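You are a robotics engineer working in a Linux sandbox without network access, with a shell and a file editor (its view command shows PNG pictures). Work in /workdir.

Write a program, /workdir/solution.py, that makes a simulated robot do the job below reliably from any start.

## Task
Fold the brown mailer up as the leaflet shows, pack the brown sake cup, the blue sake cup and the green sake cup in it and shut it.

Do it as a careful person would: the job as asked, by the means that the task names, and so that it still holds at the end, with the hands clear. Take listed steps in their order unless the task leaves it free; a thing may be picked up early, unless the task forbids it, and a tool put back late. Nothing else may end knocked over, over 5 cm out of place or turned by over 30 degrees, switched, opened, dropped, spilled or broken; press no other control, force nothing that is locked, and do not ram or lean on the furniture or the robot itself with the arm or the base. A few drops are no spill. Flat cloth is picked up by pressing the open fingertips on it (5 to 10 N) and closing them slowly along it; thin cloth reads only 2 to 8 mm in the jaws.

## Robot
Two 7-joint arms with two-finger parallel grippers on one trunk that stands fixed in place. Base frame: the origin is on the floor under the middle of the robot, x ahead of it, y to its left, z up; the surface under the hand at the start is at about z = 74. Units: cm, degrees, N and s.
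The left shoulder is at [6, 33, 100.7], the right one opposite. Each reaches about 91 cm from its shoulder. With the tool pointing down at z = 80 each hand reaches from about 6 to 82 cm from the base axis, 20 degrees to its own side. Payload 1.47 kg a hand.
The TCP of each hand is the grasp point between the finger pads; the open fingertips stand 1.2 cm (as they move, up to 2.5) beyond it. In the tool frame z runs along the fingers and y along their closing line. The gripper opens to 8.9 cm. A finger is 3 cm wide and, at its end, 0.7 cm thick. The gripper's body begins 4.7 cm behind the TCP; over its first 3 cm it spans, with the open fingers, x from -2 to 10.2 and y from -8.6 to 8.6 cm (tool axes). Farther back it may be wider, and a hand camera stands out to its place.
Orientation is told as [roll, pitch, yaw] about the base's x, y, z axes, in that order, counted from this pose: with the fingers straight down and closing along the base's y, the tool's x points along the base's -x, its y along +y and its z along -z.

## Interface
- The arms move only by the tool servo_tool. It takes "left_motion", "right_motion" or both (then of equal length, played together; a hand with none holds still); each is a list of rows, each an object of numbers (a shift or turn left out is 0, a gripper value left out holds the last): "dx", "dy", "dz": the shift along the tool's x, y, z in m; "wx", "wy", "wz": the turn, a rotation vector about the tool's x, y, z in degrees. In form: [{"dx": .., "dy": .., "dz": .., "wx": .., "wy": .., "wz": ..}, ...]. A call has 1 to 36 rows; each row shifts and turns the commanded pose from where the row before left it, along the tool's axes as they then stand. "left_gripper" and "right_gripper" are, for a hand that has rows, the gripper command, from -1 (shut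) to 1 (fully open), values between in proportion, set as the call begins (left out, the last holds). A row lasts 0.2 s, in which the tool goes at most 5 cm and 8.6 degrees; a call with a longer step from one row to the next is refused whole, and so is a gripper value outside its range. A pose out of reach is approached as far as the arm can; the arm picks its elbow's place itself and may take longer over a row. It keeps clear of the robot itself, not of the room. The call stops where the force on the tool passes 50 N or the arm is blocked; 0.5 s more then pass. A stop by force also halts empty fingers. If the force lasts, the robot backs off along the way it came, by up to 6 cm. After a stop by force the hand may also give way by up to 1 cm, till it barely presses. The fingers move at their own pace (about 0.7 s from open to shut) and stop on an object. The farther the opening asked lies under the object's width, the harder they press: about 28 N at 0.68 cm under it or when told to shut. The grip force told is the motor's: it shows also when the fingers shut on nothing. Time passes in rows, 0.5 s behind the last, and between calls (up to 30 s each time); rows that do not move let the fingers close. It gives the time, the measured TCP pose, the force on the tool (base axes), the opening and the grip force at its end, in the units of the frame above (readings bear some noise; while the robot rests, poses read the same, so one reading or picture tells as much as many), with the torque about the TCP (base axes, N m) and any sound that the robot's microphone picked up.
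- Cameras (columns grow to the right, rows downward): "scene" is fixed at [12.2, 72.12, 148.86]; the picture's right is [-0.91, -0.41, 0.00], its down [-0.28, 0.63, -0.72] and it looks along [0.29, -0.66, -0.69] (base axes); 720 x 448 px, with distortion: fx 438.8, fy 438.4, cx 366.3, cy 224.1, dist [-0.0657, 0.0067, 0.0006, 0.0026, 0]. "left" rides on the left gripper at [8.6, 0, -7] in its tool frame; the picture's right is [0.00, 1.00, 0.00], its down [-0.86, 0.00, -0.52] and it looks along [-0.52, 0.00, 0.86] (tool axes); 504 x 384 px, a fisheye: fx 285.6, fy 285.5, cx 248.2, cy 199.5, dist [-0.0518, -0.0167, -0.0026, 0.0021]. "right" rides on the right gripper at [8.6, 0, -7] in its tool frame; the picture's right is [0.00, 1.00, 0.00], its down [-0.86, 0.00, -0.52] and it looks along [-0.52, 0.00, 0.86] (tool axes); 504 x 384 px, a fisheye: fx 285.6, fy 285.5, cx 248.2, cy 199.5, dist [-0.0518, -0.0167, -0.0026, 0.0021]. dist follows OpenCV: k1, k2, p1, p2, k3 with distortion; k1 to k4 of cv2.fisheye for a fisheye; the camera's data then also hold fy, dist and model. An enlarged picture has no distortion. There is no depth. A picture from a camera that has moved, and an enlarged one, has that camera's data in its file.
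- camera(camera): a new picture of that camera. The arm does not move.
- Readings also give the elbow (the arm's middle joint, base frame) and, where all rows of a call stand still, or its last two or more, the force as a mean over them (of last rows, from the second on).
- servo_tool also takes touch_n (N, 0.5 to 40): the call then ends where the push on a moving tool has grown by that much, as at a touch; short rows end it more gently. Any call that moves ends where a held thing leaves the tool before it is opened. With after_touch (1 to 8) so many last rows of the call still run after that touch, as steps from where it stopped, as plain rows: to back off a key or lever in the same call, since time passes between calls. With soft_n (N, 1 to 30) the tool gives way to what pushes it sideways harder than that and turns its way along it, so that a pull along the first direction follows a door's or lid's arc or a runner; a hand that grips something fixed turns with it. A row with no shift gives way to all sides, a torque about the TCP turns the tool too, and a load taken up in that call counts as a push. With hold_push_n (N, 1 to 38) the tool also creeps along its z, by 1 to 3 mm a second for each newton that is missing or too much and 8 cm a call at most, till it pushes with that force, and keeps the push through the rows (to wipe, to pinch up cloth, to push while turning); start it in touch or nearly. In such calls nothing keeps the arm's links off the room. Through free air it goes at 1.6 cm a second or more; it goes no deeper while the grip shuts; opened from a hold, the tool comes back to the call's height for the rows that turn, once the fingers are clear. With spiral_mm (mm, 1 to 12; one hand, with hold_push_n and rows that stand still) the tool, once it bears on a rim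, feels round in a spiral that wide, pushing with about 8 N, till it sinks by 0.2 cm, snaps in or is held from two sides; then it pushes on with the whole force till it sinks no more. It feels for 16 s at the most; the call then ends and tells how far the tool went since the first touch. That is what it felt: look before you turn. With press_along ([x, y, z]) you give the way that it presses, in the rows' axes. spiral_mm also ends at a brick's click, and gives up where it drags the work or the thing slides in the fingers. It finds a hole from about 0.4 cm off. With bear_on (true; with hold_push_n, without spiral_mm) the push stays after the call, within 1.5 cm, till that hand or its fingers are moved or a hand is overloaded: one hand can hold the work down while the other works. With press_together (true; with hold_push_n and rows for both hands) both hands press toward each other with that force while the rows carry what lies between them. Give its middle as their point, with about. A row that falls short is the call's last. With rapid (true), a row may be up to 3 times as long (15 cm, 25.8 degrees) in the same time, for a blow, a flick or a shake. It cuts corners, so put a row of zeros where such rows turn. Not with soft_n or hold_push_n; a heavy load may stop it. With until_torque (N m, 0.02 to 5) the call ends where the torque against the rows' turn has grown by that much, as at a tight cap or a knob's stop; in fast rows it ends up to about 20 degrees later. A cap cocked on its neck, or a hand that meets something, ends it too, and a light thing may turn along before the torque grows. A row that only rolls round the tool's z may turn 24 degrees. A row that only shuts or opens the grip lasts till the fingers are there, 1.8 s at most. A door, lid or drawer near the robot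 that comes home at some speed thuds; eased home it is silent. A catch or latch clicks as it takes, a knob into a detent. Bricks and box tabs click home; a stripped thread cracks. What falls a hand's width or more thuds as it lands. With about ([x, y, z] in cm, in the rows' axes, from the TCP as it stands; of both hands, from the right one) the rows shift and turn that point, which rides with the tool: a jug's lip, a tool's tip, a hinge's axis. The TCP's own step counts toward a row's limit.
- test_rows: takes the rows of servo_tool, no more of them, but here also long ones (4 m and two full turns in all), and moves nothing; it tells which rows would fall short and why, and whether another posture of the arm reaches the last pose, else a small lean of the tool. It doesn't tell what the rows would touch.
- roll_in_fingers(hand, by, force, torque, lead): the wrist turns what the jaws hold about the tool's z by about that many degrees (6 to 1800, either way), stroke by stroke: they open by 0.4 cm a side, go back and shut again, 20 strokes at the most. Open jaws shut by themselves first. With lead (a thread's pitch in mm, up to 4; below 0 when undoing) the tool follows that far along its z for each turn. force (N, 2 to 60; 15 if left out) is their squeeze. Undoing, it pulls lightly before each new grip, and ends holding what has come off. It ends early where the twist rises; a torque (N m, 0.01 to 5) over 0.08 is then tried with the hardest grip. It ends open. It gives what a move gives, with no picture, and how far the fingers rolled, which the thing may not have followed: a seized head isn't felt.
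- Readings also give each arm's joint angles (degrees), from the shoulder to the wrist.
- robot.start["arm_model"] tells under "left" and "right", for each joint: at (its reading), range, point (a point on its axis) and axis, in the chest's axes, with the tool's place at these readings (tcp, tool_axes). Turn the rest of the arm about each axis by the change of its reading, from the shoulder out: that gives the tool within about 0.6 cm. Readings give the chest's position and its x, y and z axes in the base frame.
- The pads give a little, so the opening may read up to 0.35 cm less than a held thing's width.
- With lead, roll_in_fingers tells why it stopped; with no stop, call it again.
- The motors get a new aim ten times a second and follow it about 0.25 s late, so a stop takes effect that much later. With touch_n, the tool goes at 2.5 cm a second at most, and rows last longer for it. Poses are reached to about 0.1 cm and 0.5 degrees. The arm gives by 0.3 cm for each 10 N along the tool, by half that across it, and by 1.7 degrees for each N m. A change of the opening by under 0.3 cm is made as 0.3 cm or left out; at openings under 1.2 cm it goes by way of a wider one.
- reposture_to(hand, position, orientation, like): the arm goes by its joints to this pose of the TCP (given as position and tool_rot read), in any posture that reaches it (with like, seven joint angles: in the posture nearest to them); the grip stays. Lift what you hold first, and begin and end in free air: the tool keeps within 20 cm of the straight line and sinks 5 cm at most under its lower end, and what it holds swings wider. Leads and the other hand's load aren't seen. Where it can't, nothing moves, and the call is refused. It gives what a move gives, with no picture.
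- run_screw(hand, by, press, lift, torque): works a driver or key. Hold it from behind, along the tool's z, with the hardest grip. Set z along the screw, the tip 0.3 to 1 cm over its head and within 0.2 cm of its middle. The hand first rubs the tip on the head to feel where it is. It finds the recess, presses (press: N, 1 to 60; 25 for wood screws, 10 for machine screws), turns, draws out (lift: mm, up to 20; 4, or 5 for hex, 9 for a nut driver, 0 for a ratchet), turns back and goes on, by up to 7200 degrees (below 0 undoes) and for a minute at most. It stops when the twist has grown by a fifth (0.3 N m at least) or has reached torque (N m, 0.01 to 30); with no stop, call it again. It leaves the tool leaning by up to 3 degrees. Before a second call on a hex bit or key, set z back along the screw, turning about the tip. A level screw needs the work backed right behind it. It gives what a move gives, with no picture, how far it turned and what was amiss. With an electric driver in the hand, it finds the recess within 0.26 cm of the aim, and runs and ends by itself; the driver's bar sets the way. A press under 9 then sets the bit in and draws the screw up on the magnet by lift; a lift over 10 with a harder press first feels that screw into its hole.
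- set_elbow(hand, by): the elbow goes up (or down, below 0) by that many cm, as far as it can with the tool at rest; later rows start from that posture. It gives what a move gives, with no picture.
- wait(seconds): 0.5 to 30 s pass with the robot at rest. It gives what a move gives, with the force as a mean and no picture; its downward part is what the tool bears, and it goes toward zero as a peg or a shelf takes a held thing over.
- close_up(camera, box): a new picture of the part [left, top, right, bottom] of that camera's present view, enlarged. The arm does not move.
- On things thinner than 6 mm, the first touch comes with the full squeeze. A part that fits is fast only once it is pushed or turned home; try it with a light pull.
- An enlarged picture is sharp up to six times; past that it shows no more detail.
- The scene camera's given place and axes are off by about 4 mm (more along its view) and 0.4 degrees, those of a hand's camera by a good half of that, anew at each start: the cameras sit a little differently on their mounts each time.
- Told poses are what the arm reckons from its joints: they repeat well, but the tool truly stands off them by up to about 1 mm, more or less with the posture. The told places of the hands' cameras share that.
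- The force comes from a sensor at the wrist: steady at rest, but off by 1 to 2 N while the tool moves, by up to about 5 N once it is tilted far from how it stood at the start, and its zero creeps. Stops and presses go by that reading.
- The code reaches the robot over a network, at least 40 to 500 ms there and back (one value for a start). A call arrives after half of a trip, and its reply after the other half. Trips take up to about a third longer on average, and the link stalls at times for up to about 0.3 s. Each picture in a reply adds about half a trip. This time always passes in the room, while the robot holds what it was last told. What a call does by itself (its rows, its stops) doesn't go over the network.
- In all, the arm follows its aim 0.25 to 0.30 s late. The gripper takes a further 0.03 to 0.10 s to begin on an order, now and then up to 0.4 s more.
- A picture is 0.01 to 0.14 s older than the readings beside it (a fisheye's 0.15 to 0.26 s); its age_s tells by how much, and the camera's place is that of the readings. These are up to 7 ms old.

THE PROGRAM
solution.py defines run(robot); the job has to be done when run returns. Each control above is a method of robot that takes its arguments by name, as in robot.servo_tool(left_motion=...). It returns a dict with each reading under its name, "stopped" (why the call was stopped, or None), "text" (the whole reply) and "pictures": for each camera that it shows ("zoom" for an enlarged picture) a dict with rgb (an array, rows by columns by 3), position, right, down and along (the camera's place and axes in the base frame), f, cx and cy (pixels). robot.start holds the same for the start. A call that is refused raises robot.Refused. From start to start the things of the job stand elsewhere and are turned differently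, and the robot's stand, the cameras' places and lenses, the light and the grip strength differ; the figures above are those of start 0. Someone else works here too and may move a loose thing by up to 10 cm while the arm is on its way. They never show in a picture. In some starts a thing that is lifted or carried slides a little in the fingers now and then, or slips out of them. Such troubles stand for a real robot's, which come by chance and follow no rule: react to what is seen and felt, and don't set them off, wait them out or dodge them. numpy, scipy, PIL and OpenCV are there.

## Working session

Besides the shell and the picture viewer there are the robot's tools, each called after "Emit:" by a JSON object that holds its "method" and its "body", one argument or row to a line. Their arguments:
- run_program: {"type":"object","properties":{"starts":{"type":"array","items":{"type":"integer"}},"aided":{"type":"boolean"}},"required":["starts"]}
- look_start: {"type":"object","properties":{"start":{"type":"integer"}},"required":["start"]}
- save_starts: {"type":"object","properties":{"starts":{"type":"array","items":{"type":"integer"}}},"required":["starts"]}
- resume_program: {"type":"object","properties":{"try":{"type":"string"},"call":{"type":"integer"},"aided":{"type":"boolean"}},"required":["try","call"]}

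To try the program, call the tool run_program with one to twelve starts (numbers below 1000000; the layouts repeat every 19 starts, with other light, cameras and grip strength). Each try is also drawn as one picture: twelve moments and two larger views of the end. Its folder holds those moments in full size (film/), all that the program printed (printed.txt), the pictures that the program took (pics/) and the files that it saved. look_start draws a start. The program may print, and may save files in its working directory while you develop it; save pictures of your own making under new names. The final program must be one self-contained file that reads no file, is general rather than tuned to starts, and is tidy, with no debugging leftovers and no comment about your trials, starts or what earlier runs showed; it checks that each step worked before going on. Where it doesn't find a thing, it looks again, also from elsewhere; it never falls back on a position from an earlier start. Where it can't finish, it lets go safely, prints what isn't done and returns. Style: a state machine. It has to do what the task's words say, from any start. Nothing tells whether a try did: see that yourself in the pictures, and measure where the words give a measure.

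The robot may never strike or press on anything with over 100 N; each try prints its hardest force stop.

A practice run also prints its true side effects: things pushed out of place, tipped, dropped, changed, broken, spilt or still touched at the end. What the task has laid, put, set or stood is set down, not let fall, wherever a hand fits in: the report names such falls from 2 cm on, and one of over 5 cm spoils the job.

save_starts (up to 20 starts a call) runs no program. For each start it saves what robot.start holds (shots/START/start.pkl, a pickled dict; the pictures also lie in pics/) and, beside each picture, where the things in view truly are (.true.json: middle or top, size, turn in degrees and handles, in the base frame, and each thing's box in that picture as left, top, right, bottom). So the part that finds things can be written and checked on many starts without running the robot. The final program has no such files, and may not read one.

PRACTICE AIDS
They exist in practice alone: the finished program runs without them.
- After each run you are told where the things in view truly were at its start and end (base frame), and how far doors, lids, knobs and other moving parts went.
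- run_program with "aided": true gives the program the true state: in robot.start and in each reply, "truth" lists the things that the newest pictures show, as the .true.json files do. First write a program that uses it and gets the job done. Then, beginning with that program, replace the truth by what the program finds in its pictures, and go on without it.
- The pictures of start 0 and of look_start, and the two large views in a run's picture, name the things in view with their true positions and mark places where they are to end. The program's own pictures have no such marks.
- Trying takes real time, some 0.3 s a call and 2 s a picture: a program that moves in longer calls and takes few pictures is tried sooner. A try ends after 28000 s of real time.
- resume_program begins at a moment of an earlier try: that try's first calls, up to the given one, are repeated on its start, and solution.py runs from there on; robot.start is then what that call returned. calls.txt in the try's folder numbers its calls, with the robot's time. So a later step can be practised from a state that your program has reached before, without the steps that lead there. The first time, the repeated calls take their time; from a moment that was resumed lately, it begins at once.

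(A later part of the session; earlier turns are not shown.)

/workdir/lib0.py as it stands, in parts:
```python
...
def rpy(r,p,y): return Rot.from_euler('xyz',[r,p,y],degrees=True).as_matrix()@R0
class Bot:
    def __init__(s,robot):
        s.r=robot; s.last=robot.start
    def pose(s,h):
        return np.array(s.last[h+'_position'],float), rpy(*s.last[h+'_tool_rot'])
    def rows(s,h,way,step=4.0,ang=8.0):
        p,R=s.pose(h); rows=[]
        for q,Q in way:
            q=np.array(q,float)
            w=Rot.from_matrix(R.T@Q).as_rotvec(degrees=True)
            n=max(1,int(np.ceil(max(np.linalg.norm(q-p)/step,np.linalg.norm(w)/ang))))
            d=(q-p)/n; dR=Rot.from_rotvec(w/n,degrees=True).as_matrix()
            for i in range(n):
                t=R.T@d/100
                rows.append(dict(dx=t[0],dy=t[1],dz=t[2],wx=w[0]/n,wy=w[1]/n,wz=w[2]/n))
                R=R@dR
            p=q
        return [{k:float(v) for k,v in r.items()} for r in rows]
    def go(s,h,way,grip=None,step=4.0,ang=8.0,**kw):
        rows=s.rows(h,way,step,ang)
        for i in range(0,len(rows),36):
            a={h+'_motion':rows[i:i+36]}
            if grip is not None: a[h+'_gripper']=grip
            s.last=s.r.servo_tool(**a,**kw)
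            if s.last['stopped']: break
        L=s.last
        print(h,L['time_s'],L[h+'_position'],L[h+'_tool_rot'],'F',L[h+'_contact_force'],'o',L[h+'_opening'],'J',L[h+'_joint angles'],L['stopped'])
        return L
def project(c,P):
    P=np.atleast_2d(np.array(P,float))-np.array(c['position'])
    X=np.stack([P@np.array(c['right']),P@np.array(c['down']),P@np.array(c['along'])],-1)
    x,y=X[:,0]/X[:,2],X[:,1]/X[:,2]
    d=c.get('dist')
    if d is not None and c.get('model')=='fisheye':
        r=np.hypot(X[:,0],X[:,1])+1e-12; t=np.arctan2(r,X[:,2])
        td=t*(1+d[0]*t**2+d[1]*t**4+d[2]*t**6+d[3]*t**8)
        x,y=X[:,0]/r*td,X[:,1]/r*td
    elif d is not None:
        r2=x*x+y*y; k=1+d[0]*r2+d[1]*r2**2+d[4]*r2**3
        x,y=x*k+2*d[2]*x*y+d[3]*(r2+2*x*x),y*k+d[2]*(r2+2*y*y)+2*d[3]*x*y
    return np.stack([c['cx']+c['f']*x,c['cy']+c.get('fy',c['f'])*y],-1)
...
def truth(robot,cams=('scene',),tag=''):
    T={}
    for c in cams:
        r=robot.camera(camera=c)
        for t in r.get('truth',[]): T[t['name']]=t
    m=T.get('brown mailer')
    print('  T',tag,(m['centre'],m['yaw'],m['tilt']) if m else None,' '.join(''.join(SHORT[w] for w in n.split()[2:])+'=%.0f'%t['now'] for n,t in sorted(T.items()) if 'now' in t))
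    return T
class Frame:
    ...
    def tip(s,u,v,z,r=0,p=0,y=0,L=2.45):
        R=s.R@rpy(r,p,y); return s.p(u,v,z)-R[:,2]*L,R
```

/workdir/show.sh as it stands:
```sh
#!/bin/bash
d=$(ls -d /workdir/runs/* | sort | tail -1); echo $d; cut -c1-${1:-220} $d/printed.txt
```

Emit:
{"method": "run_program", "body": {
  "starts": [2],
  "aided": true
}}

```text
start 2: the program ran to its end; ended at 64 s after 46 calls; force stops 0; side effects: none; picture: runs/007_start2/film.png
truly, at the start (base frame, cm): brown mailer middle [37.4, 18.8, 74.1], turned -91.0 degrees; sake cup middle [47.8, -20.5, 76.8], turned -82.0 degrees; brown mailer inside top [37.8, 18.8, 74.3], turned -91.0 degrees; sake cup middle [39.4, -21.7, 76.8], turned -82.0 degrees; sake cup middle [30.9, -22.8, 76.8], turned -82.0 degrees; order board middle [39.4, -21.7, 74.4], turned -82.0 degrees; brown mailer back wall middle [45.7, 18.6, 74.1], turned to -0.0 degrees (shut 90.0, open 0.0); brown mailer left back ear middle [45.8, 30.4, 74.1], turned to 0.0 degrees (shut 90.0, open 0.0); brown mailer lid middle [53.9, 18.5, 74.1], turned to -0.0 degrees (shut 90.0, open 0.0); brown mailer left lid wing middle [54.0, 29.5, 74.1], turned to 0.0 degrees (shut 90.0, open 0.0); brown mailer left outer wall middle [37.6, 31.8, 74.1], turned to -0.0 degrees (shut 90.0, open 0.0); brown mailer left wall top middle [37.7, 35.3, 74.1], turned to -0.0 degrees (shut 90.0, open 0.0); brown mailer right back ear middle [45.4, 6.9, 74.1], turned to 0.0 degrees (shut 90.0, open 0.0); brown mailer tuck flap middle [61.6, 18.4, 74.1], turned to -0.0 degrees (shut 90.0, open 0.0); brown mailer front wall middle [29.1, 18.9, 74.1], turned to 0.0 degrees (shut 90.0, open 0.0); brown mailer right lid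 wing middle [53.7, 7.5, 74.1], turned to 0.0 degrees (shut 90.0, open 0.0)
truly, at the end (base frame, cm): brown mailer middle [37.4, 18.8, 74.1], turned -91.0 degrees; sake cup middle [47.8, -20.5, 76.8], turned -82.0 degrees; brown mailer inside top [37.8, 18.8, 74.3], turned -91.0 degrees; sake cup middle [39.4, -21.7, 76.8], turned -82.0 degrees; sake cup middle [30.9, -22.8, 76.8], turned -82.0 degrees; brown mailer right inner wall middle [37.1, -1.1, 74.1], turned to -0.0 degrees (shut 90.0, open 0.0); brown mailer right wall top middle [37.1, 2.3, 74.1], turned to -0.0 degrees (shut 90.0, open 0.0); order board middle [39.4, -21.7, 74.4], turned -82.0 degrees; brown mailer right outer wall middle [37.2, 5.8, 74.1], turned to -0.0 degrees (shut 90.0, open 0.0); brown mailer right front ear middle [29.1, 7.2, 74.1], turned to -0.0 degrees (shut 90.0, open 0.0); brown mailer right back ear middle [45.4, 6.9, 74.1], turned to 0.0 degrees (shut 90.0, open 0.0); brown mailer right lid wing middle [53.7, 7.5, 74.1], turned to 0.0 degrees (shut 90.0, open 0.0); brown mailer front wall middle [29.1, 18.9, 74.1], turned to 0.0 degrees (shut 90.0, open 0.0); brown mailer back wall middle [45.7, 18.6, 74.1], turned to -0.0 degrees (shut 90.0, open 0.0); brown mailer left back ear middle [45.8, 30.4, 74.1], turned to 0.0 degrees (shut 90.0, open 0.0); brown mailer lid middle [53.9, 18.5, 74.1], turned to -0.0 degrees (shut 90.0, open 0.0)
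truly, parts that move: brown mailer back wall turns from 90 (shut) to 0 (open) degrees: -0 at the start, -0 to -0 on the way, -0 at the end; brown mailer left back ear turns from 90 (shut) to 0 (open) degrees: 0 at the start, 0 to 0 on the way, 0 at the end; brown mailer lid turns from 90 (shut) to 0 (open) degrees: -0 at the start, -0 to -0 on the way, -0 at the end; brown mailer left lid wing turns from 90 (shut) to 0 (open) degrees: 0 at the start, 0 to 0 on the way, 0 at the end; brown mailer left outer wall turns from 90 (shut) to 0 (open) degrees: -0 at the start, -0 to -0 on the way, -0 at the end; brown mailer left wall top turns from 90 (shut) to 0 (open) degrees: -0 at the start, -0 to -0 on the way, -0 at the end; brown mailer right back ear turns from 90 (shut) to 0 (open) degrees: 0 at the start, 0 to 0 on the way, 0 at the end; brown mailer tuck flap turns from 90 (shut) to 0 (open) degrees: -0 at the start, -0 to -0 on the way, -0 at the end
, -1.2] [-3.5, -8.2, 15.5] [-0.16, 0.07, 0.01] 
dy 49.0 [37.12, -7.58, 76.43] [-0.2, -0.1, -1.1] [-2.2, -8.1, 14.7] [-0.14, 0.09, 0.03] 
time_s: 49.0
left_position: [45.48, 22.47, 104.35]
left_tool_rot: [0.0, 0.0, 0.1]
left_contact_force: [-0.2, 0.0, -0.3]
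left_ft_torque: [0.0, -0.01, 0.01]
left_opening: 8.88
left_finger_force: 0.0
left_joint angles: [71.2, -21.7, -47.8, 118.1, -16.3, 77.4, -150.7]
left_elbow: [7.32, 41.41, 129.2]
right_position: [37.12, -7.58, 76.43]
right_tool_rot: [-0.2, -0.1, -1.1]
right_contact_force: [-2.2, -8.1, 14.7]
right_ft_torque: [-0.14, 0.09, 0.03]
right_opening: 0.0
right_finger_force: 22.6
right_joint angles: [88.4, 16.3, -46.3, 142.2, 24.6, 28.7, -157.5]
right_elbow: [10.11, -21.41, 127.8]
right joints allow a turn about the tool's z of: [360.0, -20.0]
chest position: [-0.01, -0.03, 100.7]
chest axes: [[1.0, 0.0, 0.0002], [0.0, 1.0, 0.0001], [-0.0002, -0.0001, 1.0]]
dz-.1 50.4 [37.12, -7.4, 76.44] [-0.2, -0.1, -1.1] [-0.4, -6.4, 10.9] [-0.1, 0.1, 0.06] 
dz-.1 51.7 [37.08, -7.32, 76.46] [0.0, -0.1, -0.9] [0.6, -3.4, 6.7] [-0.02, 0.08, 0.05] 
dz-.1 53.1 [37.05, -7.25, 76.43] [0.0, -0.2, -0.9] [0.9, -2.2, 3.8] [0.01, 0.01, 0.03] 
dz-.1 54.4 [36.97, -7.19, 76.44] [0.1, -0.1, -0.9] [0.1, -0.4, 0.5] [0.04, 0.0, 0.0] 
dz-.1 55.8 [36.95, -7.19, 76.55] [0.1, -0.1, -0.9] [0.0, -0.3, 0.3] [0.03, -0.01, -0.01] 
up 56.7 [36.96, -7.19, 77.51] [0.1, -0.1, -0.9] [0.0, -0.2, 0.2] [0.03, -0.01, 0.0] 
hp 59.5 [36.97, -7.2, 76.43] [0.0, -0.1, -0.9] [0.0, -0.2, 0.8] [0.02, 0.02, 0.0] 
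time_s: 59.5
left_position: [45.5, 22.48, 104.33]
left_tool_rot: [0.0, 0.0, 0.1]
left_contact_force: [-0.1, 0.2, -0.3]
left_mean force: [-0.11, 0.1, -0.31]
left_ft_torque: [-0.03, -0.01, 0.0]
left_opening: 8.88
left_finger_force: 0.1
left_joint angles: [71.2, -21.7, -47.8, 118.1, -16.3, 77.4, -150.7]
left_elbow: [7.31, 41.41, 129.19]
right_position: [36.97, -7.2, 76.43]
right_tool_rot: [0.0, -0.1, -0.9]
right_contact_force: [0.0, -0.2, 0.8]
right_mean force: [-0.3, 0.0, 1.58]
right_ft_torque: [0.02, 0.02, 0.0]
right_opening: 0.0
right_finger_force: 22.3
right_joint angles: [87.9, 16.1, -45.4, 142.2, 24.4, 28.4, -157.1]
right_elbow: [10.2, -21.51, 127.81]
right joints allow a turn about the tool's z of: [360.0, -20.0]
chest position: [0.01, -0.02, 100.7]
chest axes: [[1.0, 0.0, 0.0], [0.0, 1.0, 0.0], [0.0, 0.0, 1.0]]
hp 61.8 [36.96, -8.79, 76.44] [0.2, -0.1, -1.0] [-0.4, 1.2, 3.1] [0.01, 0.04, -0.02] 
  wait [36.96, -8.79, 76.44] [0.1, -0.1, -1.0] [-0.3, 0.9, 3.0]
```

```bash
cd /workdir; ./show.sh 400 | grep -v "^left_\|^chest\|elbow\|joint\|^right_"
```

```text
/workdir/runs/007_start2
right 2.3 [36.97, -8.28, 79.49] [0.0, -0.1, -1.0] F [0.2, -0.1, -0.2] o 0.0 J [95.8, 8.7, -55.9, 143.8, 13.6, 32.0, -150.4] None
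  wait [36.95, -8.24, 79.51] [0.1, -0.1, -0.9] [-0.1, -0.1, 0.1]
dy.05 4.9 [36.92, -8.15, 79.51] [0.0, -0.2, -0.9] [-0.1, 0.0, 0.2] [0.0, -0.01, -0.01] 
dy.05 5.9 [36.92, -8.09, 79.5] [0.1, -0.1, -0.9] [0.2, -0.1, 0.1] [0.01, 0.02, 0.0] 
dy.05 6.8 [36.93, -8.08, 79.51] [0.1, -0.1, -0.9] [0.1, -0.1, 0.2] [0.02, 0.01, 0.0] 
dy.05 7.8 [36.93, -8.08, 79.51] [0.1, -0.1, -0.9] [0.1, -0.1, 0.2] [0.01, 0.0, 0.0] 
  wait [36.93, -8.08, 79.51] [0.1, -0.1, -0.9] [0.1, 0.0, 0.1]
dy-.05 10.4 [36.93, -8.08, 79.51] [0.1, -0.1, -0.9] [0.1, -0.1, 0.1] [0.01, 0.01, 0.0] 
dy-.05 11.4 [36.93, -8.08, 79.51] [0.1, -0.1, -0.9] [0.0, -0.2, 0.2] [0.03, 0.0, 0.0] 
dy-.05 12.3 [36.93, -8.22, 79.51] [0.1, -0.1, -0.9] [0.1, -0.1, 0.2] [0.01, 0.01, 0.0] 
dy-.05 13.3 [36.93, -8.21, 79.51] [0.1, -0.1, -0.9] [0.1, 0.0, 0.2] [0.0, 0.02, 0.0] 
  wait [36.92, -8.21, 79.51] [0.1, -0.1, -0.9] [0.1, -0.1, 0.2]
dy.5 15.9 [36.89, -7.71, 79.51] [0.0, -0.2, -0.9] [0.0, -0.1, 0.2] [0.01, 0.0, 0.0] 
  wait [36.89, -7.72, 79.51] [0.1, -0.1, -0.9] [0.1, -0.2, 0.1]
dy.5 18.6 [36.96, -7.21, 79.51] [0.1, -0.1, -1.0] [0.0, 0.0, 0.2] [0.0, -0.01, 0.0] 
  wait [36.95, -7.23, 79.5] [0.1, -0.1, -0.9] [0.1, -0.1, 0.2]
dy-.5 21.2 [36.91, -7.76, 79.47] [0.1, -0.1, -0.9] [0.2, 0.0, 0.2] [0.0, 0.02, 0.0] 
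  wait [36.92, -7.73, 79.48] [0.1, -0.1, -0.9] [0.2, 0.0, 0.2]
dy-.5 23.9 [36.94, -8.25, 79.54] [0.1, -0.2, -1.0] [0.0, 0.2, 0.2] [-0.03, 0.0, 0.0] 
  wait [36.93, -8.24, 79.53] [0.1, -0.1, -0.9] [0.1, 0.2, 0.2]
dz.5 26.6 [36.92, -8.22, 79.02] [0.1, -0.1, -0.9] [0.0, 0.0, 0.2] [0.0, 0.01, 0.0] 
dz.5 27.5 [36.92, -8.24, 78.49] [0.0, -0.2, -1.0] [0.0, 0.0, 0.4] [-0.01, -0.01, 0.01] 
dz.5 28.5 [36.92, -8.24, 77.97] [0.1, -0.1, -0.9] [0.1, 0.1, 0.3] [-0.02, 0.0, 0.0] 
dz1 30.2 [36.92, -8.24, 76.97] [0.1, -0.1, -0.9] [0.0, 0.1, 0.3] [-0.02, 0.0, 0.0] 
dz.1 31.6 [36.93, -8.27, 76.88] [0.1, -0.2, -0.9] [0.0, 0.0, 0.3] [-0.01, 0.0, 0.0] 
dz.1 32.9 [36.9, -8.26, 76.75] [0.1, -0.1, -0.9] [0.0, -0.1, 0.3] [0.01, 0.0, 0.0] 
dz.1 34.3 [36.9, -8.25, 76.66] [0.1, -0.1, -0.9] [0.0, -0.1, 0.3] [0.0, -0.01, 0.0] 
dz.1 35.6 [36.93, -8.27, 76.57] [0.1, -0.1, -0.9] [0.1, -0.1, 0.3] [0.01, 0.02, 0.0] 
dz.1 37.0 [36.92, -8.25, 76.46] [0.1, -0.1, -0.9] [0.0, -0.1, 0.4] [0.02, 0.01, 0.0] 
dz.1 38.3 [36.92, -8.24, 76.43] [0.1, -0.1, -0.9] [-0.4, -0.3, 2.8] [0.01, 0.05, 0.0] 
dz.1 39.7 [36.92, -8.24, 76.43] [0.1, -0.1, -0.9] [-0.6, -0.5, 3.8] [-0.01, 0.05, 0.02] 
dz.1 41.0 [36.92, -8.24, 76.43] [0.1, -0.1, -0.9] [-1.6, -1.4, 7.0] [-0.02, 0.07, 0.01] 
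dz.1 42.4 [36.92, -8.24, 76.43] [0.1, 0.0, -0.9] [-2.7, -2.2, 10.3] [-0.05, 0.09, 0.02] 
  wait [36.92, -8.24, 76.43] [0.1, 0.0, -0.9] [-2.6, -2.2, 10.3]
zero 45.5 [36.92, -8.24, 76.43] [0.1, 0.0, -0.9] [-2.9, -2.2, 10.4] [-0.05, 0.07, 0.01] 
dy 47.3 [37.02, -8.05, 76.44] [-0.2, 0.0, -1.2] [-3.5, -8.2, 15.5] [-0.16, 0.07, 0.01] 
dy 49.0 [37.12, -7.58, 76.43] [-0.2, -0.1, -1.1] [-2.2, -8.1, 14.7] [-0.14, 0.09, 0.03] 
time_s: 49.0
dz-.1 50.4 [37.12, -7.4, 76.44] [-0.2, -0.1, -1.1] [-0.4, -6.4, 10.9] [-0.1, 0.1, 0.06] 
dz-.1 51.7 [37.08, -7.32, 76.46] [0.0, -0.1, -0.9] [0.6, -3.4, 6.7] [-0.02, 0.08, 0.05] 
dz-.1 53.1 [37.05, -7.25, 76.43] [0.0, -0.2, -0.9] [0.9, -2.2, 3.8] [0.01, 0.01, 0.03] 
dz-.1 54.4 [36.97, -7.19, 76.44] [0.1, -0.1, -0.9] [0.1, -0.4, 0.5] [0.04, 0.0, 0.0] 
dz-.1 55.8 [36.95, -7.19, 76.55] [0.1, -0.1, -0.9] [0.0, -0.3, 0.3] [0.03, -0.01, -0.01] 
up 56.7 [36.96, -7.19, 77.51] [0.1, -0.1, -0.9] [0.0, -0.2, 0.2] [0.03, -0.01, 0.0] 
hp 59.5 [36.97, -7.2, 76.43] [0.0, -0.1, -0.9] [0.0, -0.2, 0.8] [0.02, 0.02, 0.0] 
time_s: 59.5
hp 61.8 [36.96, -8.79, 76.44] [0.2, -0.1, -1.0] [-0.4, 1.2, 3.1] [0.01, 0.04, -0.02] 
  wait [36.96, -8.79, 76.44] [0.1, -0.1, -1.0] [-0.3, 0.9, 3.0]
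```

```bash
cd /workdir; python3 - <<'EOF'
s=open('lib0.py').read()
a=s.index('class Bot:'); b=s.index('def project')
new='''class Bot:
    def __init__(s,robot):
        s.r=robot; s.last=robot.start; s.cmd={h:s.pose(h) for h in ('left','right')}; s.F=None; s.quiet=False
    def pose(s,h):
        return np.array(s.last[h+'_position'],float), rpy(*s.last[h+'_tool_rot'])
    def counts(s,h,way,step,ang):
        p,R=s.cmd[h]; N=[]
        for q,Q in way:
            w=Rot.from_matrix(R.T@Q).magnitude()*57.3
            N.append(max(1,int(np.ceil(max(np.linalg.norm(q-p)/step,w/ang)-1e-6)))); p,R=np.array(q,float),Q
        return N
    def rows(s,h,way,N):
        p,R=s.cmd[h]; rows=[]
        for (q,Q),n in zip(way,N):
            q=np.array(q,float)
            w=Rot.from_matrix(R.T@Q).as_rotvec(degrees=True)
            d=(q-p)/n; dR=Rot.from_rotvec(w/n,degrees=True).as_matrix()
            for i in range(n):
                t=R.T@d/100
                rows.append(dict(dx=t[0],dy=t[1],dz=t[2],wx=w[0]/n,wy=w[1]/n,wz=w[2]/n))
                R=R@dR
            p=q
        s.cmd[h]=(p,R)
        return [{k:float(v) for k,v in r.items()} for r in rows]
    def go2(s,ways,grips={},step=4.0,ang=8.0,**kw):
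        N=np.max([s.counts(h,w,step,ang) for h,w in ways.items()],0)
        rows={h:s.rows(h,w,N) for h,w in ways.items()}
        for i in range(0,sum(N),36):
            a={h+'_motion':r[i:i+36] for h,r in rows.items()}
            a.update({h+'_gripper':g for h,g in grips.items() if g is not None})
            s.last=s.r.servo_tool(**a,**kw)
            if s.last['stopped']: break
        L=s.last
        for h in ways:
            p,R=s.pose(h); err=np.linalg.norm(p-s.cmd[h][0])
            if L['stopped'] or kw.get('hold_push_n') or kw.get('soft_n'): s.cmd[h]=(p,R)
            f=np.array(L[h+'_contact_force']); 
            if s.F is not None: p=s.F.R.T@(p+R[:,2]*tiplen(L[h+'_opening'])-s.F.c); f=s.F.R.T@f
            if not s.quiet or L['stopped'] or err>0.7: print(h[0],L['time_s'],'tip',np.round(p,2),'F',np.round(f,1),'e%.1f'%err,'o',L[h+'_opening'],(L['stopped'] or '')[:150])
        return L
    def go(s,h,way,grip=None,**kw): return s.go2({h:way},{h:grip},**kw)
    def grip(s,h,g): return s.go(h,[s.cmd[h]]*3,grip=g)
def tiplen(o):
    y=o/2+2.6-3.5
    return np.sqrt(5.5**2-y*y)-3.0
'''
s=s[:a]+new+s[b:]
s=s.replace('L=2.45','L=2.43')
open('lib0.py','w').write(s)
EOF
cat lib0.py > solution.py; cat >> solution.py <<'EOF'
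def run(robot):
    b=Bot(robot); b.F=F=Frame(robot.start['truth'])
    b.go('left',[F.tip(0,2,10),F.tip(0,2,1.2)],grip=-1)
    b.go('left',[F.tip(0,2,0.0)],step=0.3)
    u=2.9
    b.go('right',[F.tip(u,-25,14),F.tip(u,-25,1)],grip=-1)
    b.go('right',[F.tip(u,-24.2,-0.06)],step=0.4)
    for v in (-23.8,-23.6,-23.4,-23.2):
        b.go('right',[F.tip(u,v,-0.06)],step=0.1)
    v0=-23.2
    truth(robot)
    for dz,dv in ((0.3,0.05),(0.8,0.1),(1.5,0.25),(2.5,0.6),(4,1.4),(6,3.0),(8,6),(8,9),(7,12)):
        b.go('right',[F.tip(u,v0+dv,dz)],step=0.3)
        truth(robot)
    b.go('right',[F.tip(0,-20,12)])
    truth(robot)
    robot.wait(seconds=10)
    truth(robot)
EOF
```

```text
(no output)
```

Emit:
{"method": "run_program", "body": {
  "starts": [2],
  "aided": true
}}

```text
start 2: the program ran to its end; ended at 48 s after 31 calls; force stops 0; side effects: cup box is still touched; picture: runs/008_start2/film.png
truly, at the start (base frame, cm): brown mailer middle [37.4, 18.8, 74.1], turned -91.0 degrees; sake cup middle [47.8, -20.5, 76.8], turned -82.0 degrees; brown mailer inside top [37.8, 18.8, 74.3], turned -91.0 degrees; sake cup middle [39.4, -21.7, 76.8], turned -82.0 degrees; sake cup middle [30.9, -22.8, 76.8], turned -82.0 degrees; order board middle [39.4, -21.7, 74.4], turned -82.0 degrees; brown mailer back wall middle [45.7, 18.6, 74.1], turned to -0.0 degrees (shut 90.0, open 0.0); brown mailer left back ear middle [45.8, 30.4, 74.1], turned to 0.0 degrees (shut 90.0, open 0.0); brown mailer lid middle [53.9, 18.5, 74.1], turned to -0.0 degrees (shut 90.0, open 0.0); brown mailer left lid wing middle [54.0, 29.5, 74.1], turned to 0.0 degrees (shut 90.0, open 0.0); brown mailer left outer wall middle [37.6, 31.8, 74.1], turned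 to -0.0 degrees (shut 90.0, open 0.0); brown mailer left wall top middle [37.7, 35.3, 74.1], turned to -0.0 degrees (shut 90.0, open 0.0); brown mailer right back ear middle [45.4, 6.9, 74.1], turned to 0.0 degrees (shut 90.0, open 0.0); brown mailer tuck flap middle [61.6, 18.4, 74.1], turned to -0.0 degrees (shut 90.0, open 0.0); brown mailer front wall middle [29.1, 18.9, 74.1], turned to 0.0 degrees (shut 90.0, open 0.0); brown mailer right lid wing middle [53.7, 7.5, 74.1], turned to 0.0 degrees (shut 90.0, open 0.0)
truly, at the end (base frame, cm): brown mailer middle [37.5, 18.9, 74.1], turned -91.0 degrees; sake cup middle [47.8, -20.5, 76.8], turned -82.0 degrees; brown mailer inside top [37.9, 18.9, 74.3], turned -91.0 degrees; sake cup middle [39.4, -21.7, 76.8], turned -82.0 degrees; sake cup middle [30.9, -22.8, 76.8], turned -82.0 degrees; brown mailer back wall middle [45.8, 18.8, 74.1], turned to 0.0 degrees (shut 90.0, open 0.0); brown mailer front wall middle [29.3, 19.1, 74.2], turned to 0.0 degrees (shut 90.0, open 0.0); brown mailer left outer wall middle [37.8, 31.9, 74.1], turned to 0.0 degrees (shut 90.0, open 0.0); brown mailer left back ear middle [45.9, 30.5, 74.2], turned to 0.0 degrees (shut 90.0, open 0.0); brown mailer left front ear middle [29.6, 30.8, 74.2], turned to 0.0 degrees (shut 90.0, open 0.0); brown mailer right inner wall middle [37.2, -0.9, 75.0], turned to 2.9 degrees (shut 90.0, open 0.0); brown mailer right wall top middle [37.2, 2.5, 74.2], turned to 9.7 degrees (shut 90.0, open 0.0); brown mailer left wall top middle [37.8, 35.4, 74.1], turned to -0.0 degrees (shut 90.0, open 0.0); brown mailer right outer wall middle [37.3, 5.9, 74.2], turned to 0.1 degrees (shut 90.0, open 0.0); brown mailer right back ear middle [45.5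, 7.0, 74.2], turned to 0.0 degrees (shut 90.0, open 0.0); brown mailer right front ear middle [29.2, 7.3, 74.2], turned to 0.0 degrees (shut 90.0, open 0.0)
truly, parts that move: brown mailer back wall turns from 90 (shut) to 0 (open) degrees: -0 at the start, -0 to -0 on the way, 0 at the end; brown mailer left back ear turns from 90 (shut) to 0 (open) degrees: 0 at the start, 0 to 0 on the way, 0 at the end; brown mailer lid turns from 90 (shut) to 0 (open) degrees: -0 at the start, -0 to -0 on the way, 0 at the end; brown mailer left lid wing turns from 90 (shut) to 0 (open) degrees: 0 at the start, 0 to 0 on the way, 0 at the end; brown mailer left outer wall turns from 90 (shut) to 0 (open) degrees: -0 at the start, -0 to -0 on the way, 0 at the end; brown mailer left wall top turns from 90 (shut) to 0 (open) degrees: -0 at the start, -0 to -0 on the way, -0 at the end; brown mailer right back ear turns from 90 (shut) to 0 (open) degrees: 0 at the start, 0 to 0 on the way, 0 at the end; brown mailer tuck flap turns from 90 (shut) to 0 (open) degrees: -0 at the start, -0 to -0 on the way, -0 at the end
l 2.3 tip [-0.01  2.03  1.23] F [-0.   0.2 -0.5] e0.0 o 0.0 
l 3.8 tip [0.05 1.99 0.26] F [-3.4  1.7 10. ] e0.3 o 0.0 
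r 6.4 tip [  2.93 -25.06   1.04] F [-0.1  0.1  0. ] e0.1 o 0.0 
r 7.9 tip [ 2.920e+00 -2.427e+01  2.000e-02] F [-0.5 -0.9  2.4] e0.1 o 0.0 
r 9.5 tip [ 2.930e+00 -2.388e+01  2.000e-02] F [ 0.  -1.9  3.2] e0.1 o 0.0 
r 10.6 tip [ 2.930e+00 -2.363e+01  1.000e-02] F [ 0.2 -1.7  3.2] e0.1 o 0.0 
r 11.8 tip [ 2.940e+00 -2.359e+01  1.000e-02] F [-0.5 -3.9  4.4] e0.2 o 0.0 
r 12.9 tip [  2.94 -23.57   0.03] F [-2.2 -7.3  6.6] e0.4 o 0.0 
  T  ([37.5, 18.8, 74.1], -91.0, 0) b=0 f=0 Lbe=0 Lfe=0 Lout=0 Ltop=-0 Rbe=0 Rfe=0 Rin=-0 Rout=0 Rtop=-0
r 14.4 tip [  2.96 -23.46   0.19] F [ 0.8 -4.6  0.1] e0.3 o 0.0 
  T  ([37.5, 18.8, 74.1], -91.0, 0) b=0 f=0 Lbe=0 Lfe=0 Lout=0 Ltop=-0 Rbe=0 Rfe=0 Rin=0 Rout=0 Rtop=1
r 15.9 tip [  2.94 -23.45   0.68] F [ 1.  -4.6  0.2] e0.4 o 0.0 
  T  ([37.5, 18.8, 74.1], -91.0, 0) b=0 f=0 Lbe=0 Lfe=0 Lout=0 Ltop=-0 Rbe=0 Rfe=0 Rin=2 Rout=1 Rtop=2
r 17.5 tip [  2.93 -23.32   1.35] F [ 1.3 -6.1  0.7] e0.4 o 0.0 
  T  ([37.5, 18.9, 74.1], -91.0, 0) b=0 f=0 Lbe=0 Lfe=0 Lout=0 Ltop=-0 Rbe=0 Rfe=0 Rin=5 Rout=1 Rtop=5
r 19.4 tip [  2.96 -22.99   2.36] F [ 1.3 -5.9  1.2] e0.4 o 0.0 
  T  ([37.5, 19.0, 74.1], -91.0, 0) b=0 f=0 Lbe=0 Lfe=0 Lout=0 Ltop=-0 Rbe=0 Rfe=0 Rin=9 Rout=2 Rtop=9
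r 21.6 tip [  2.96 -22.07   3.98] F [ 0.8 -4.3  1.5] e0.3 o 0.0 
  T  ([37.5, 19.0, 74.1], -91.0, 0) b=-0 f=0 Lbe=0 Lfe=0 Lout=0 Ltop=-0 Rbe=0 Rfe=0 Rin=17 Rout=0 Rtop=19
r 24.5 tip [  2.93 -20.22   5.95] F [0.1 0.  0.1] e0.1 o 0.0 
  T  ([37.5, 19.0, 74.1], -91.0, 0) b=0 f=0 Lbe=0 Lfe=0 Lout=0 Ltop=-0 Rbe=0 Rfe=0 Rin=3 Rout=0 Rtop=10
r 28.2 tip [  2.91 -17.2    7.93] F [-0.1 -0.1  0.2] e0.1 o 0.0 
  T  ([37.5, 19.0, 74.1], -91.0, 0) b=0 f=0 Lbe=0 Lfe=0 Lout=0 Ltop=-0 Rbe=0 Rfe=0 Rin=3 Rout=0 Rtop=10
r 31.2 tip [  2.9  -14.2    7.93] F [0.1 0.  0.2] e0.1 o 0.0 
  T  ([37.5, 19.0, 74.1], -91.0, 0) b=0 f=0 Lbe=0 Lfe=0 Lout=0 Ltop=-0 Rbe=0 Rfe=0 Rin=3 Rout=0 Rtop=10
r 34.5 tip [  2.99 -11.25   6.97] F [0.2 0.  0.3] e0.1 o 0.0 
  T  ([37.5, 18.9, 74.1], -91.0, 0) b=0 f=0 Lbe=0 Lfe=0 Lout=0 Ltop=-0 Rbe=0 Rfe=0 Rin=3 Rout=0 Rtop=10
r 36.3 tip [ -0.03 -20.04  11.9 ] F [ 0.  -0.1  0.2] e0.1 o 0.0 
  T  ([37.5, 18.9, 74.1], -91.0, 0) b=0 f=0 Lbe=0 Lfe=0 Lout=0 Ltop=-0 Rbe=0 Rfe=0 Rin=3 Rout=0 Rtop=10
  T  ([37.5, 18.9, 74.1], -91.0, 0) b=0 f=0 Lbe=0 Lfe=0 Lout=0 Ltop=-0 Rbe=0 Rfe=0 Rin=3 Rout=0 Rtop=10
```

```bash
cd /workdir; ./show.sh | sed 's/b=-0 f=0 Lbe=0 Lfe=0 Lout=0 Ltop=-0//'
```

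```text
/workdir/runs/008_start2
l 2.3 tip [-0.01  2.03  1.23] F [-0.   0.2 -0.5] e0.0 o 0.0 
l 3.8 tip [0.05 1.99 0.26] F [-3.4  1.7 10. ] e0.3 o 0.0 
r 6.4 tip [  2.93 -25.06   1.04] F [-0.1  0.1  0. ] e0.1 o 0.0 
r 7.9 tip [ 2.920e+00 -2.427e+01  2.000e-02] F [-0.5 -0.9  2.4] e0.1 o 0.0 
r 9.5 tip [ 2.930e+00 -2.388e+01  2.000e-02] F [ 0.  -1.9  3.2] e0.1 o 0.0 
r 10.6 tip [ 2.930e+00 -2.363e+01  1.000e-02] F [ 0.2 -1.7  3.2] e0.1 o 0.0 
r 11.8 tip [ 2.940e+00 -2.359e+01  1.000e-02] F [-0.5 -3.9  4.4] e0.2 o 0.0 
r 12.9 tip [  2.94 -23.57   0.03] F [-2.2 -7.3  6.6] e0.4 o 0.0 
  T  ([37.5, 18.8, 74.1], -91.0, 0) b=0 f=0 Lbe=0 Lfe=0 Lout=0 Ltop=-0 Rbe=0 Rfe=0 Rin=-0 Rout=0 Rtop=-0
r 14.4 tip [  2.96 -23.46   0.19] F [ 0.8 -4.6  0.1] e0.3 o 0.0 
  T  ([37.5, 18.8, 74.1], -91.0, 0) b=0 f=0 Lbe=0 Lfe=0 Lout=0 Ltop=-0 Rbe=0 Rfe=0 Rin=0 Rout=0 Rtop=1
r 15.9 tip [  2.94 -23.45   0.68] F [ 1.  -4.6  0.2] e0.4 o 0.0 
  T  ([37.5, 18.8, 74.1], -91.0, 0) b=0 f=0 Lbe=0 Lfe=0 Lout=0 Ltop=-0 Rbe=0 Rfe=0 Rin=2 Rout=1 Rtop=2
r 17.5 tip [  2.93 -23.32   1.35] F [ 1.3 -6.1  0.7] e0.4 o 0.0 
  T  ([37.5, 18.9, 74.1], -91.0, 0) b=0 f=0 Lbe=0 Lfe=0 Lout=0 Ltop=-0 Rbe=0 Rfe=0 Rin=5 Rout=1 Rtop=5
r 19.4 tip [  2.96 -22.99   2.36] F [ 1.3 -5.9  1.2] e0.4 o 0.0 
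  T  ([37.5, 19.0, 74.1], -91.0, 0) b=0 f=0 Lbe=0 Lfe=0 Lout=0 Ltop=-0 Rbe=0 Rfe=0 Rin=9 Rout=2 Rtop=9
r 21.6 tip [  2.96 -22.07   3.98] F [ 0.8 -4.3  1.5] e0.3 o 0.0 
  T  ([37.5, 19.0, 74.1], -91.0, 0)  Rbe=0 Rfe=0 Rin=17 Rout=0 Rtop=19
r 24.5 tip [  2.93 -20.22   5.95] F [0.1 0.  0.1] e0.1 o 0.0 
  T  ([37.5, 19.0, 74.1], -91.0, 0) b=0 f=0 Lbe=0 Lfe=0 Lout=0 Ltop=-0 Rbe=0 Rfe=0 Rin=3 Rout=0 Rtop=10
r 28.2 tip [  2.91 -17.2    7.93] F [-0.1 -0.1  0.2] e0.1 o 0.0 
  T  ([37.5, 19.0, 74.1], -91.0, 0) b=0 f=0 Lbe=0 Lfe=0 Lout=0 Ltop=-0 Rbe=0 Rfe=0 Rin=3 Rout=0 Rtop=10
r 31.2 tip [  2.9  -14.2    7.93] F [0.1 0.  0.2] e0.1 o 0.0 
  T  ([37.5, 19.0, 74.1], -91.0, 0) b=0 f=0 Lbe=0 Lfe=0 Lout=0 Ltop=-0 Rbe=0 Rfe=0 Rin=3 Rout=0 Rtop=10
r 34.5 tip [  2.99 -11.25   6.97] F [0.2 0.  0.3] e0.1 o 0.0 
  T  ([37.5, 18.9, 74.1], -91.0, 0) b=0 f=0 Lbe=0 Lfe=0 Lout=0 Ltop=-0 Rbe=0 Rfe=0 Rin=3 Rout=0 Rtop=10
r 36.3 tip [ -0.03 -20.04  11.9 ] F [ 0.  -0.1  0.2] e0.1 o 0.0 
  T  ([37.5, 18.9, 74.1], -91.0, 0) b=0 f=0 Lbe=0 Lfe=0 Lout=0 Ltop=-0 Rbe=0 Rfe=0 Rin=3 Rout=0 Rtop=10
  T  ([37.5, 18.9, 74.1], -91.0, 0) b=0 f=0 Lbe=0 Lfe=0 Lout=0 Ltop=-0 Rbe=0 Rfe=0 Rin=3 Rout=0 Rtop=10
```

```bash
cd /workdir; sed -i 's/^R0=/np.set_printoptions(suppress=True)\nR0=/' lib0.py; python3 - <<'EOF'
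s=open('/workdir/lib0.py').read()
s=s.replace("if 'now' in t))","if 'now' in t and abs(t['now'])>0.6))")
open('/workdir/lib0.py','w').write(s)
EOF
cat lib0.py > solution.py; cat >> solution.py <<'EOF'
def run(robot):
    b=Bot(robot); b.F=F=Frame(robot.start['truth'])
    b.quiet=True
    b.go('left',[F.tip(17.4,4,10,r=-25),F.tip(17.4,4,1.5,r=-25)],grip=-1)
    b.go('left',[F.tip(17.4,4,0.15,r=-25)],step=0.3)
    u=17.4; L=5.4; v0=-8.7
    b.go('right',[F.tip(u,-17,14),F.tip(u,-17,1)],grip=-1)
    b.go('right',[F.tip(u,-15.5,-0.06)],step=0.4)
    b.quiet=False
    def arc(th,pre,low=0):
        t=np.radians(th); r=L-pre
        if th>90: r=L-1.0; return F.tip(u,v0-(r*np.cos(t)+0.14*np.sin(t))-0.7,0.14+r*np.sin(t)-0.14*np.cos(t))
        return F.tip(u,v0-(r*np.cos(t)+0.14*np.sin(t))-0.7,-0.06+r*np.sin(t)-low)
    b.go('right',[arc(0,0.35)],step=0.15); print(b.last['left_contact_force'])
    for th in (20,40,60):
        b.go('right',[arc(t,0.35) for t in range(th-15,th+1,5)],step=0.5); truth(robot)
    def side(v,z): return F.tip(u,v,z)
    b.go('right',[side(-12,4.0)],step=0.3); truth(robot)
    b.go('right',[side(-15,4.0)],step=1); truth(robot,tag='rel')
    for v in (-11,-9.5,-8.5,-7.5):
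        b.go('right',[side(v,3.7)],step=0.5); truth(robot)
        b.go('right',[side(v-3.5,3.7)],step=1); truth(robot,tag='rel')
    robot.wait(seconds=30); truth(robot,tag='30s')
    b.go('right',[side(-7.5,3.7),side(-6.5,2.5)],step=0.5); truth(robot)
    b.go('right',[side(-6.2,1.2)],step=0.5); truth(robot)
    b.go('right',[side(-9,4),side(-12,7)],step=1); truth(robot,tag='rel')
EOF
```

```text
(no output)
```

Emit:
{"method": "run_program", "body": {
  "starts": [2],
  "aided": true
}}

```text
start 2: the program ran to its end; ended at 80 s after 39 calls; force stops 0; side effects: cup box lid is still touched; picture: runs/009_start2/film.png
truly, at the start (base frame, cm): brown mailer middle [37.4, 18.8, 74.1], turned -91.0 degrees; sake cup middle [47.8, -20.5, 76.8], turned -82.0 degrees; brown mailer inside top [37.8, 18.8, 74.3], turned -91.0 degrees; sake cup middle [39.4, -21.7, 76.8], turned -82.0 degrees; sake cup middle [30.9, -22.8, 76.8], turned -82.0 degrees; order board middle [39.4, -21.7, 74.4], turned -82.0 degrees; brown mailer back wall middle [45.7, 18.6, 74.1], turned to -0.0 degrees (shut 90.0, open 0.0); brown mailer left back ear middle [45.8, 30.4, 74.1], turned to 0.0 degrees (shut 90.0, open 0.0); brown mailer lid middle [53.9, 18.5, 74.1], turned to -0.0 degrees (shut 90.0, open 0.0); brown mailer left lid wing middle [54.0, 29.5, 74.1], turned to 0.0 degrees (shut 90.0, open 0.0); brown mailer left outer wall middle [37.6, 31.8, 74.1], turned to -0.0 degrees (shut 90.0, open 0.0); brown mailer left wall top middle [37.7, 35.3, 74.1], turned to -0.0 degrees (shut 90.0, open 0.0); brown mailer right back ear middle [45.4, 6.9, 74.1], turned to 0.0 degrees (shut 90.0, open 0.0); brown mailer tuck flap middle [61.6, 18.4, 74.1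], turned to -0.0 degrees (shut 90.0, open 0.0); brown mailer front wall middle [29.1, 18.9, 74.1], turned to 0.0 degrees (shut 90.0, open 0.0); brown mailer right lid wing middle [53.7, 7.5, 74.1], turned to 0.0 degrees (shut 90.0, open 0.0)
truly, at the end (base frame, cm): brown mailer middle [37.5, 18.8, 74.2], turned -91.0 degrees; sake cup middle [47.8, -20.5, 76.8], turned -82.0 degrees; brown mailer inside top [37.9, 18.8, 74.3], turned -91.0 degrees; sake cup middle [39.4, -21.7, 76.8], turned -82.0 degrees; sake cup middle [30.9, -22.8, 76.8], turned -82.0 degrees; brown mailer lid middle [53.9, 18.5, 74.1], turned to 0.0 degrees (shut 90.0, open 0.0); brown mailer left lid wing middle [54.1, 29.5, 74.2], turned to 0.0 degrees (shut 90.0, open 0.0); brown mailer tuck flap middle [61.7, 18.4, 74.1], turned to 0.0 degrees (shut 90.0, open 0.0); brown mailer right lid wing middle [53.7, 7.5, 74.1], turned to 0.0 degrees (shut 90.0, open 0.0); brown mailer back wall middle [45.8, 18.7, 74.2], turned to -0.0 degrees (shut 90.0, open 0.0); brown mailer left back ear middle [45.8, 30.4, 74.2], turned to 0.0 degrees (shut 90.0, open 0.0); brown mailer right back ear middle [45.4, 6.9, 74.2], turned to 0.0 degrees (shut 90.0, open 0.0); brown mailer left outer wall middle [37.7, 31.8, 74.2], turned to 0.0 degrees (shut 90.0, open 0.0); brown mailer right outer wall middle [37.2, 5.8, 74.2], turned to -0.0 degrees (shut 90.0, open 0.0); brown mailer right wall top middle [37.2, 2.3, 74.2], turned to 0.0 degrees (shut 90.0, open 0.0); brown mailer left wall top middle [37.8, 35.3, 74.2], turned to 0.0 degrees (shut 90.0, open 0.0)
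truly, parts that move: brown mailer back wall turns from 90 (shut) to 0 (open) degrees: -0 at the start, -0 to -0 on the way, -0 at the end; brown mailer left back ear turns from 90 (shut) to 0 (open) degrees: 0 at the start, 0 to 0 on the way, 0 at the end; brown mailer lid turns from 90 (shut) to 0 (open) degrees: -0 at the start, -0 to -0 on the way, 0 at the end; brown mailer left lid wing turns from 90 (shut) to 0 (open) degrees: 0 at the start, 0 to 0 on the way, 0 at the end; brown mailer left outer wall turns from 90 (shut) to 0 (open) degrees: -0 at the start, -0 to -0 on the way, 0 at the end; brown mailer left wall top turns from 90 (shut) to 0 (open) degrees: -0 at the start, -0 to -0 on the way, 0 at the end; brown mailer right back ear turns from 90 (shut) to 0 (open) degrees: 0 at the start, 0 to 0 on the way, 0 at the end; brown mailer tuck flap turns from 90 (shut) to 0 (open) degrees: -0 at the start, -0 to -0 on the way, 0 at the end
r 12.9 tip [ 17.47 -14.73   0.02] F [-0.  -3.3  0.5] e0.3 o 0.0 
[-1.0, 0.6, 5.5]
r 14.4 tip [ 17.38 -14.2    1.71] F [ 0.2 -0.1  0.3] e0.0 o 0.0 
  T  ([37.5, 18.8, 74.2], -91.0, 0) 
r 16.3 tip [ 17.43 -13.37   3.22] F [0.1 0.  0.1] e0.0 o 0.0 
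  T  ([37.5, 18.8, 74.2], -91.0, 0) 
r 18.2 tip [ 17.43 -12.05   4.36] F [0.2 0.1 0.1] e0.1 o 0.0 
  T  ([37.5, 18.8, 74.2], -91.0, 0) 
r 19.6 tip [ 17.4  -12.05   4.03] F [0.1 0.1 0.3] e0.1 o 0.0 
  T  ([37.5, 18.8, 74.2], -91.0, 0) 
r 21.3 tip [ 17.37 -15.04   3.99] F [ 0.  -0.2  0.1] e0.1 o 0.0 
  T rel ([37.5, 18.8, 74.2], -91.0, 0) 
r 24.2 tip [ 17.46 -11.11   3.74] F [0.1 0.  0.2] e0.1 o 0.0 
  T  ([37.5, 18.8, 74.2], -91.0, 0) 
r 26.0 tip [ 17.42 -14.54   3.78] F [0.1 0.1 0.1] e0.1 o 0.0 
  T rel ([37.5, 18.8, 74.2], -91.0, 0) 
r 29.1 tip [17.41 -9.53  3.8 ] F [0.2 0.  0.3] e0.1 o 0.0 
  T  ([37.5, 18.8, 74.2], -91.0, 0) 
r 30.9 tip [ 17.37 -13.06   3.75] F [-0.   0.1  0.1] e0.1 o 0.0 
  T rel ([37.5, 18.8, 74.2], -91.0, 0) 
r 33.8 tip [17.41 -8.58  3.75] F [ 0.  -0.1  0.3] e0.1 o 0.0 
  T  ([37.5, 18.8, 74.2], -91.0, 0) 
r 35.7 tip [ 17.39 -12.04   3.8 ] F [-0.1 -0.   0.2] e0.1 o 0.0 
  T rel ([37.5, 18.8, 74.2], -91.0, 0) 
r 38.5 tip [17.39 -7.55  3.83] F [ 0.  -0.1  0. ] e0.1 o 0.0 
  T  ([37.5, 18.8, 74.2], -91.0, 0) 
r 40.4 tip [ 17.39 -10.99   3.81] F [-0.1  0.2  0.3] e0.1 o 0.0 
  T rel ([37.5, 18.8, 74.2], -91.0, 0) 
  T 30s ([37.5, 18.8, 74.2], -91.0, 0) 
r 74.7 tip [17.42 -6.59  2.58] F [ 0.1 -0.1  0.4] e0.1 o 0.0 
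  T  ([37.5, 18.8, 74.2], -91.0, 0) 
r 76.3 tip [17.41 -6.16  1.28] F [ 0.1 -0.3  0.4] e0.1 o 0.0 
  T  ([37.5, 18.8, 74.2], -91.0, 0) 
r 79.2 tip [ 17.37 -12.03   7.12] F [ 0.1 -0.2  0.3] e0.1 o 0.0 
  T rel ([37.5, 18.8, 74.2], -91.0, 0)
```

```bash
cd /workdir; ./show.sh
```

```text
/workdir/runs/009_start2
r 12.9 tip [ 17.47 -14.73   0.02] F [-0.  -3.3  0.5] e0.3 o 0.0 
[-1.0, 0.6, 5.5]
r 14.4 tip [ 17.38 -14.2    1.71] F [ 0.2 -0.1  0.3] e0.0 o 0.0 
  T  ([37.5, 18.8, 74.2], -91.0, 0) 
r 16.3 tip [ 17.43 -13.37   3.22] F [0.1 0.  0.1] e0.0 o 0.0 
  T  ([37.5, 18.8, 74.2], -91.0, 0) 
r 18.2 tip [ 17.43 -12.05   4.36] F [0.2 0.1 0.1] e0.1 o 0.0 
  T  ([37.5, 18.8, 74.2], -91.0, 0) 
r 19.6 tip [ 17.4  -12.05   4.03] F [0.1 0.1 0.3] e0.1 o 0.0 
  T  ([37.5, 18.8, 74.2], -91.0, 0) 
r 21.3 tip [ 17.37 -15.04   3.99] F [ 0.  -0.2  0.1] e0.1 o 0.0 
  T rel ([37.5, 18.8, 74.2], -91.0, 0) 
r 24.2 tip [ 17.46 -11.11   3.74] F [0.1 0.  0.2] e0.1 o 0.0 
  T  ([37.5, 18.8, 74.2], -91.0, 0) 
r 26.0 tip [ 17.42 -14.54   3.78] F [0.1 0.1 0.1] e0.1 o 0.0 
  T rel ([37.5, 18.8, 74.2], -91.0, 0) 
r 29.1 tip [17.41 -9.53  3.8 ] F [0.2 0.  0.3] e0.1 o 0.0 
  T  ([37.5, 18.8, 74.2], -91.0, 0) 
r 30.9 tip [ 17.37 -13.06   3.75] F [-0.   0.1  0.1] e0.1 o 0.0 
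  T rel ([37.5, 18.8, 74.2], -91.0, 0) 
r 33.8 tip [17.41 -8.58  3.75] F [ 0.  -0.1  0.3] e0.1 o 0.0 
  T  ([37.5, 18.8, 74.2], -91.0, 0) 
r 35.7 tip [ 17.39 -12.04   3.8 ] F [-0.1 -0.   0.2] e0.1 o 0.0 
  T rel ([37.5, 18.8, 74.2], -91.0, 0) 
r 38.5 tip [17.39 -7.55  3.83] F [ 0.  -0.1  0. ] e0.1 o 0.0 
  T  ([37.5, 18.8, 74.2], -91.0, 0) 
r 40.4 tip [ 17.39 -10.99   3.81] F [-0.1  0.2  0.3] e0.1 o 0.0 
  T rel ([37.5, 18.8, 74.2], -91.0, 0) 
  T 30s ([37.5, 18.8, 74.2], -91.0, 0) 
r 74.7 tip [17.42 -6.59  2.58] F [ 0.1 -0.1  0.4] e0.1 o 0.0 
  T  ([37.5, 18.8, 74.2], -91.0, 0) 
r 76.3 tip [17.41 -6.16  1.28] F [ 0.1 -0.3  0.4] e0.1 o 0.0 
  T  ([37.5, 18.8, 74.2], -91.0, 0) 
r 79.2 tip [ 17.37 -12.03   7.12] F [ 0.1 -0.2  0.3] e0.1 o 0.0 
  T rel ([37.5, 18.8, 74.2], -91.0, 0) 
```

```bash
cd /workdir; python3 - <<'EOF'
s=open('/workdir/lib0.py').read()
s=s.replace("    def tip(s,u,v,z,r=0,p=0,y=0,L=2.43):\n        R=s.R@rpy(r,p,y); return s.p(u,v,z)-R[:,2]*L,R","    def tip(s,u,v,z,r=0,p=0,y=0,L=2.43,off=0):\n        R=s.R@rpy(r,p,y); return s.p(u,v,z)-R[:,2]*L-R[:,1]*off,R")
open('/workdir/lib0.py','w').write(s)
EOF
cat lib0.py > solution.py; cat >> solution.py <<'EOF'
def run(robot):
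    b=Bot(robot); b.F=F=Frame(robot.start['truth'])
    b.quiet=True
    b.go('left',[F.tip(17.4,4,10,r=-25),F.tip(17.4,4,1.5,r=-25)],grip=-1)
    b.go('left',[F.tip(17.4,4,-0.3,r=-25)],step=0.3)
    u=17.4; L=5.4; v0=-8.7
    b.go('right',[F.tip(u,-17,14),F.tip(u,-17,1)],grip=-1)
    b.go('right',[F.tip(u,-15.5,-0.06)],step=0.4)
    b.quiet=False
    def arc(th,pre,low=0):
        t=np.radians(th); r=L-pre
        return F.tip(u,v0-(r*np.cos(t)+0.14*np.sin(t))-0.7,-0.06+r*np.sin(t)-low)
    b.go('right',[arc(0,0.7)],step=0.15); print(b.last['left_contact_force'])
    for th in (2,4,7,10,15,20,30,40,50,60):
        b.go('right',[arc(th,0.7)],step=0.3); truth(robot)
    def side(v,z): return F.tip(u,v,z)
    b.go('right',[side(-11.6,3.6)],step=0.3); truth(robot)
    b.go('right',[side(-15,3.7)],step=1); T=truth(robot,tag='rel')
    if T['brown mailer right lid wing']['now']<20: return
    for v in (-11,-9.5,-8.5,-7.5):
        b.go('right',[side(v,3.7)],step=0.5); truth(robot)
        b.go('right',[side(v-3.5,3.7)],step=1); truth(robot,tag='rel')
    robot.wait(seconds=30); truth(robot,tag='30s')
    b.go('right',[side(-7.5,3.7),side(-6.5,2.5)],step=0.5); truth(robot)
    b.go('right',[side(-6.2,1.2)],step=0.5); truth(robot)
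    b.go('right',[side(-9,4),side(-12,7)],step=1); truth(robot,tag='rel')
EOF
```

```text
(no output)
```

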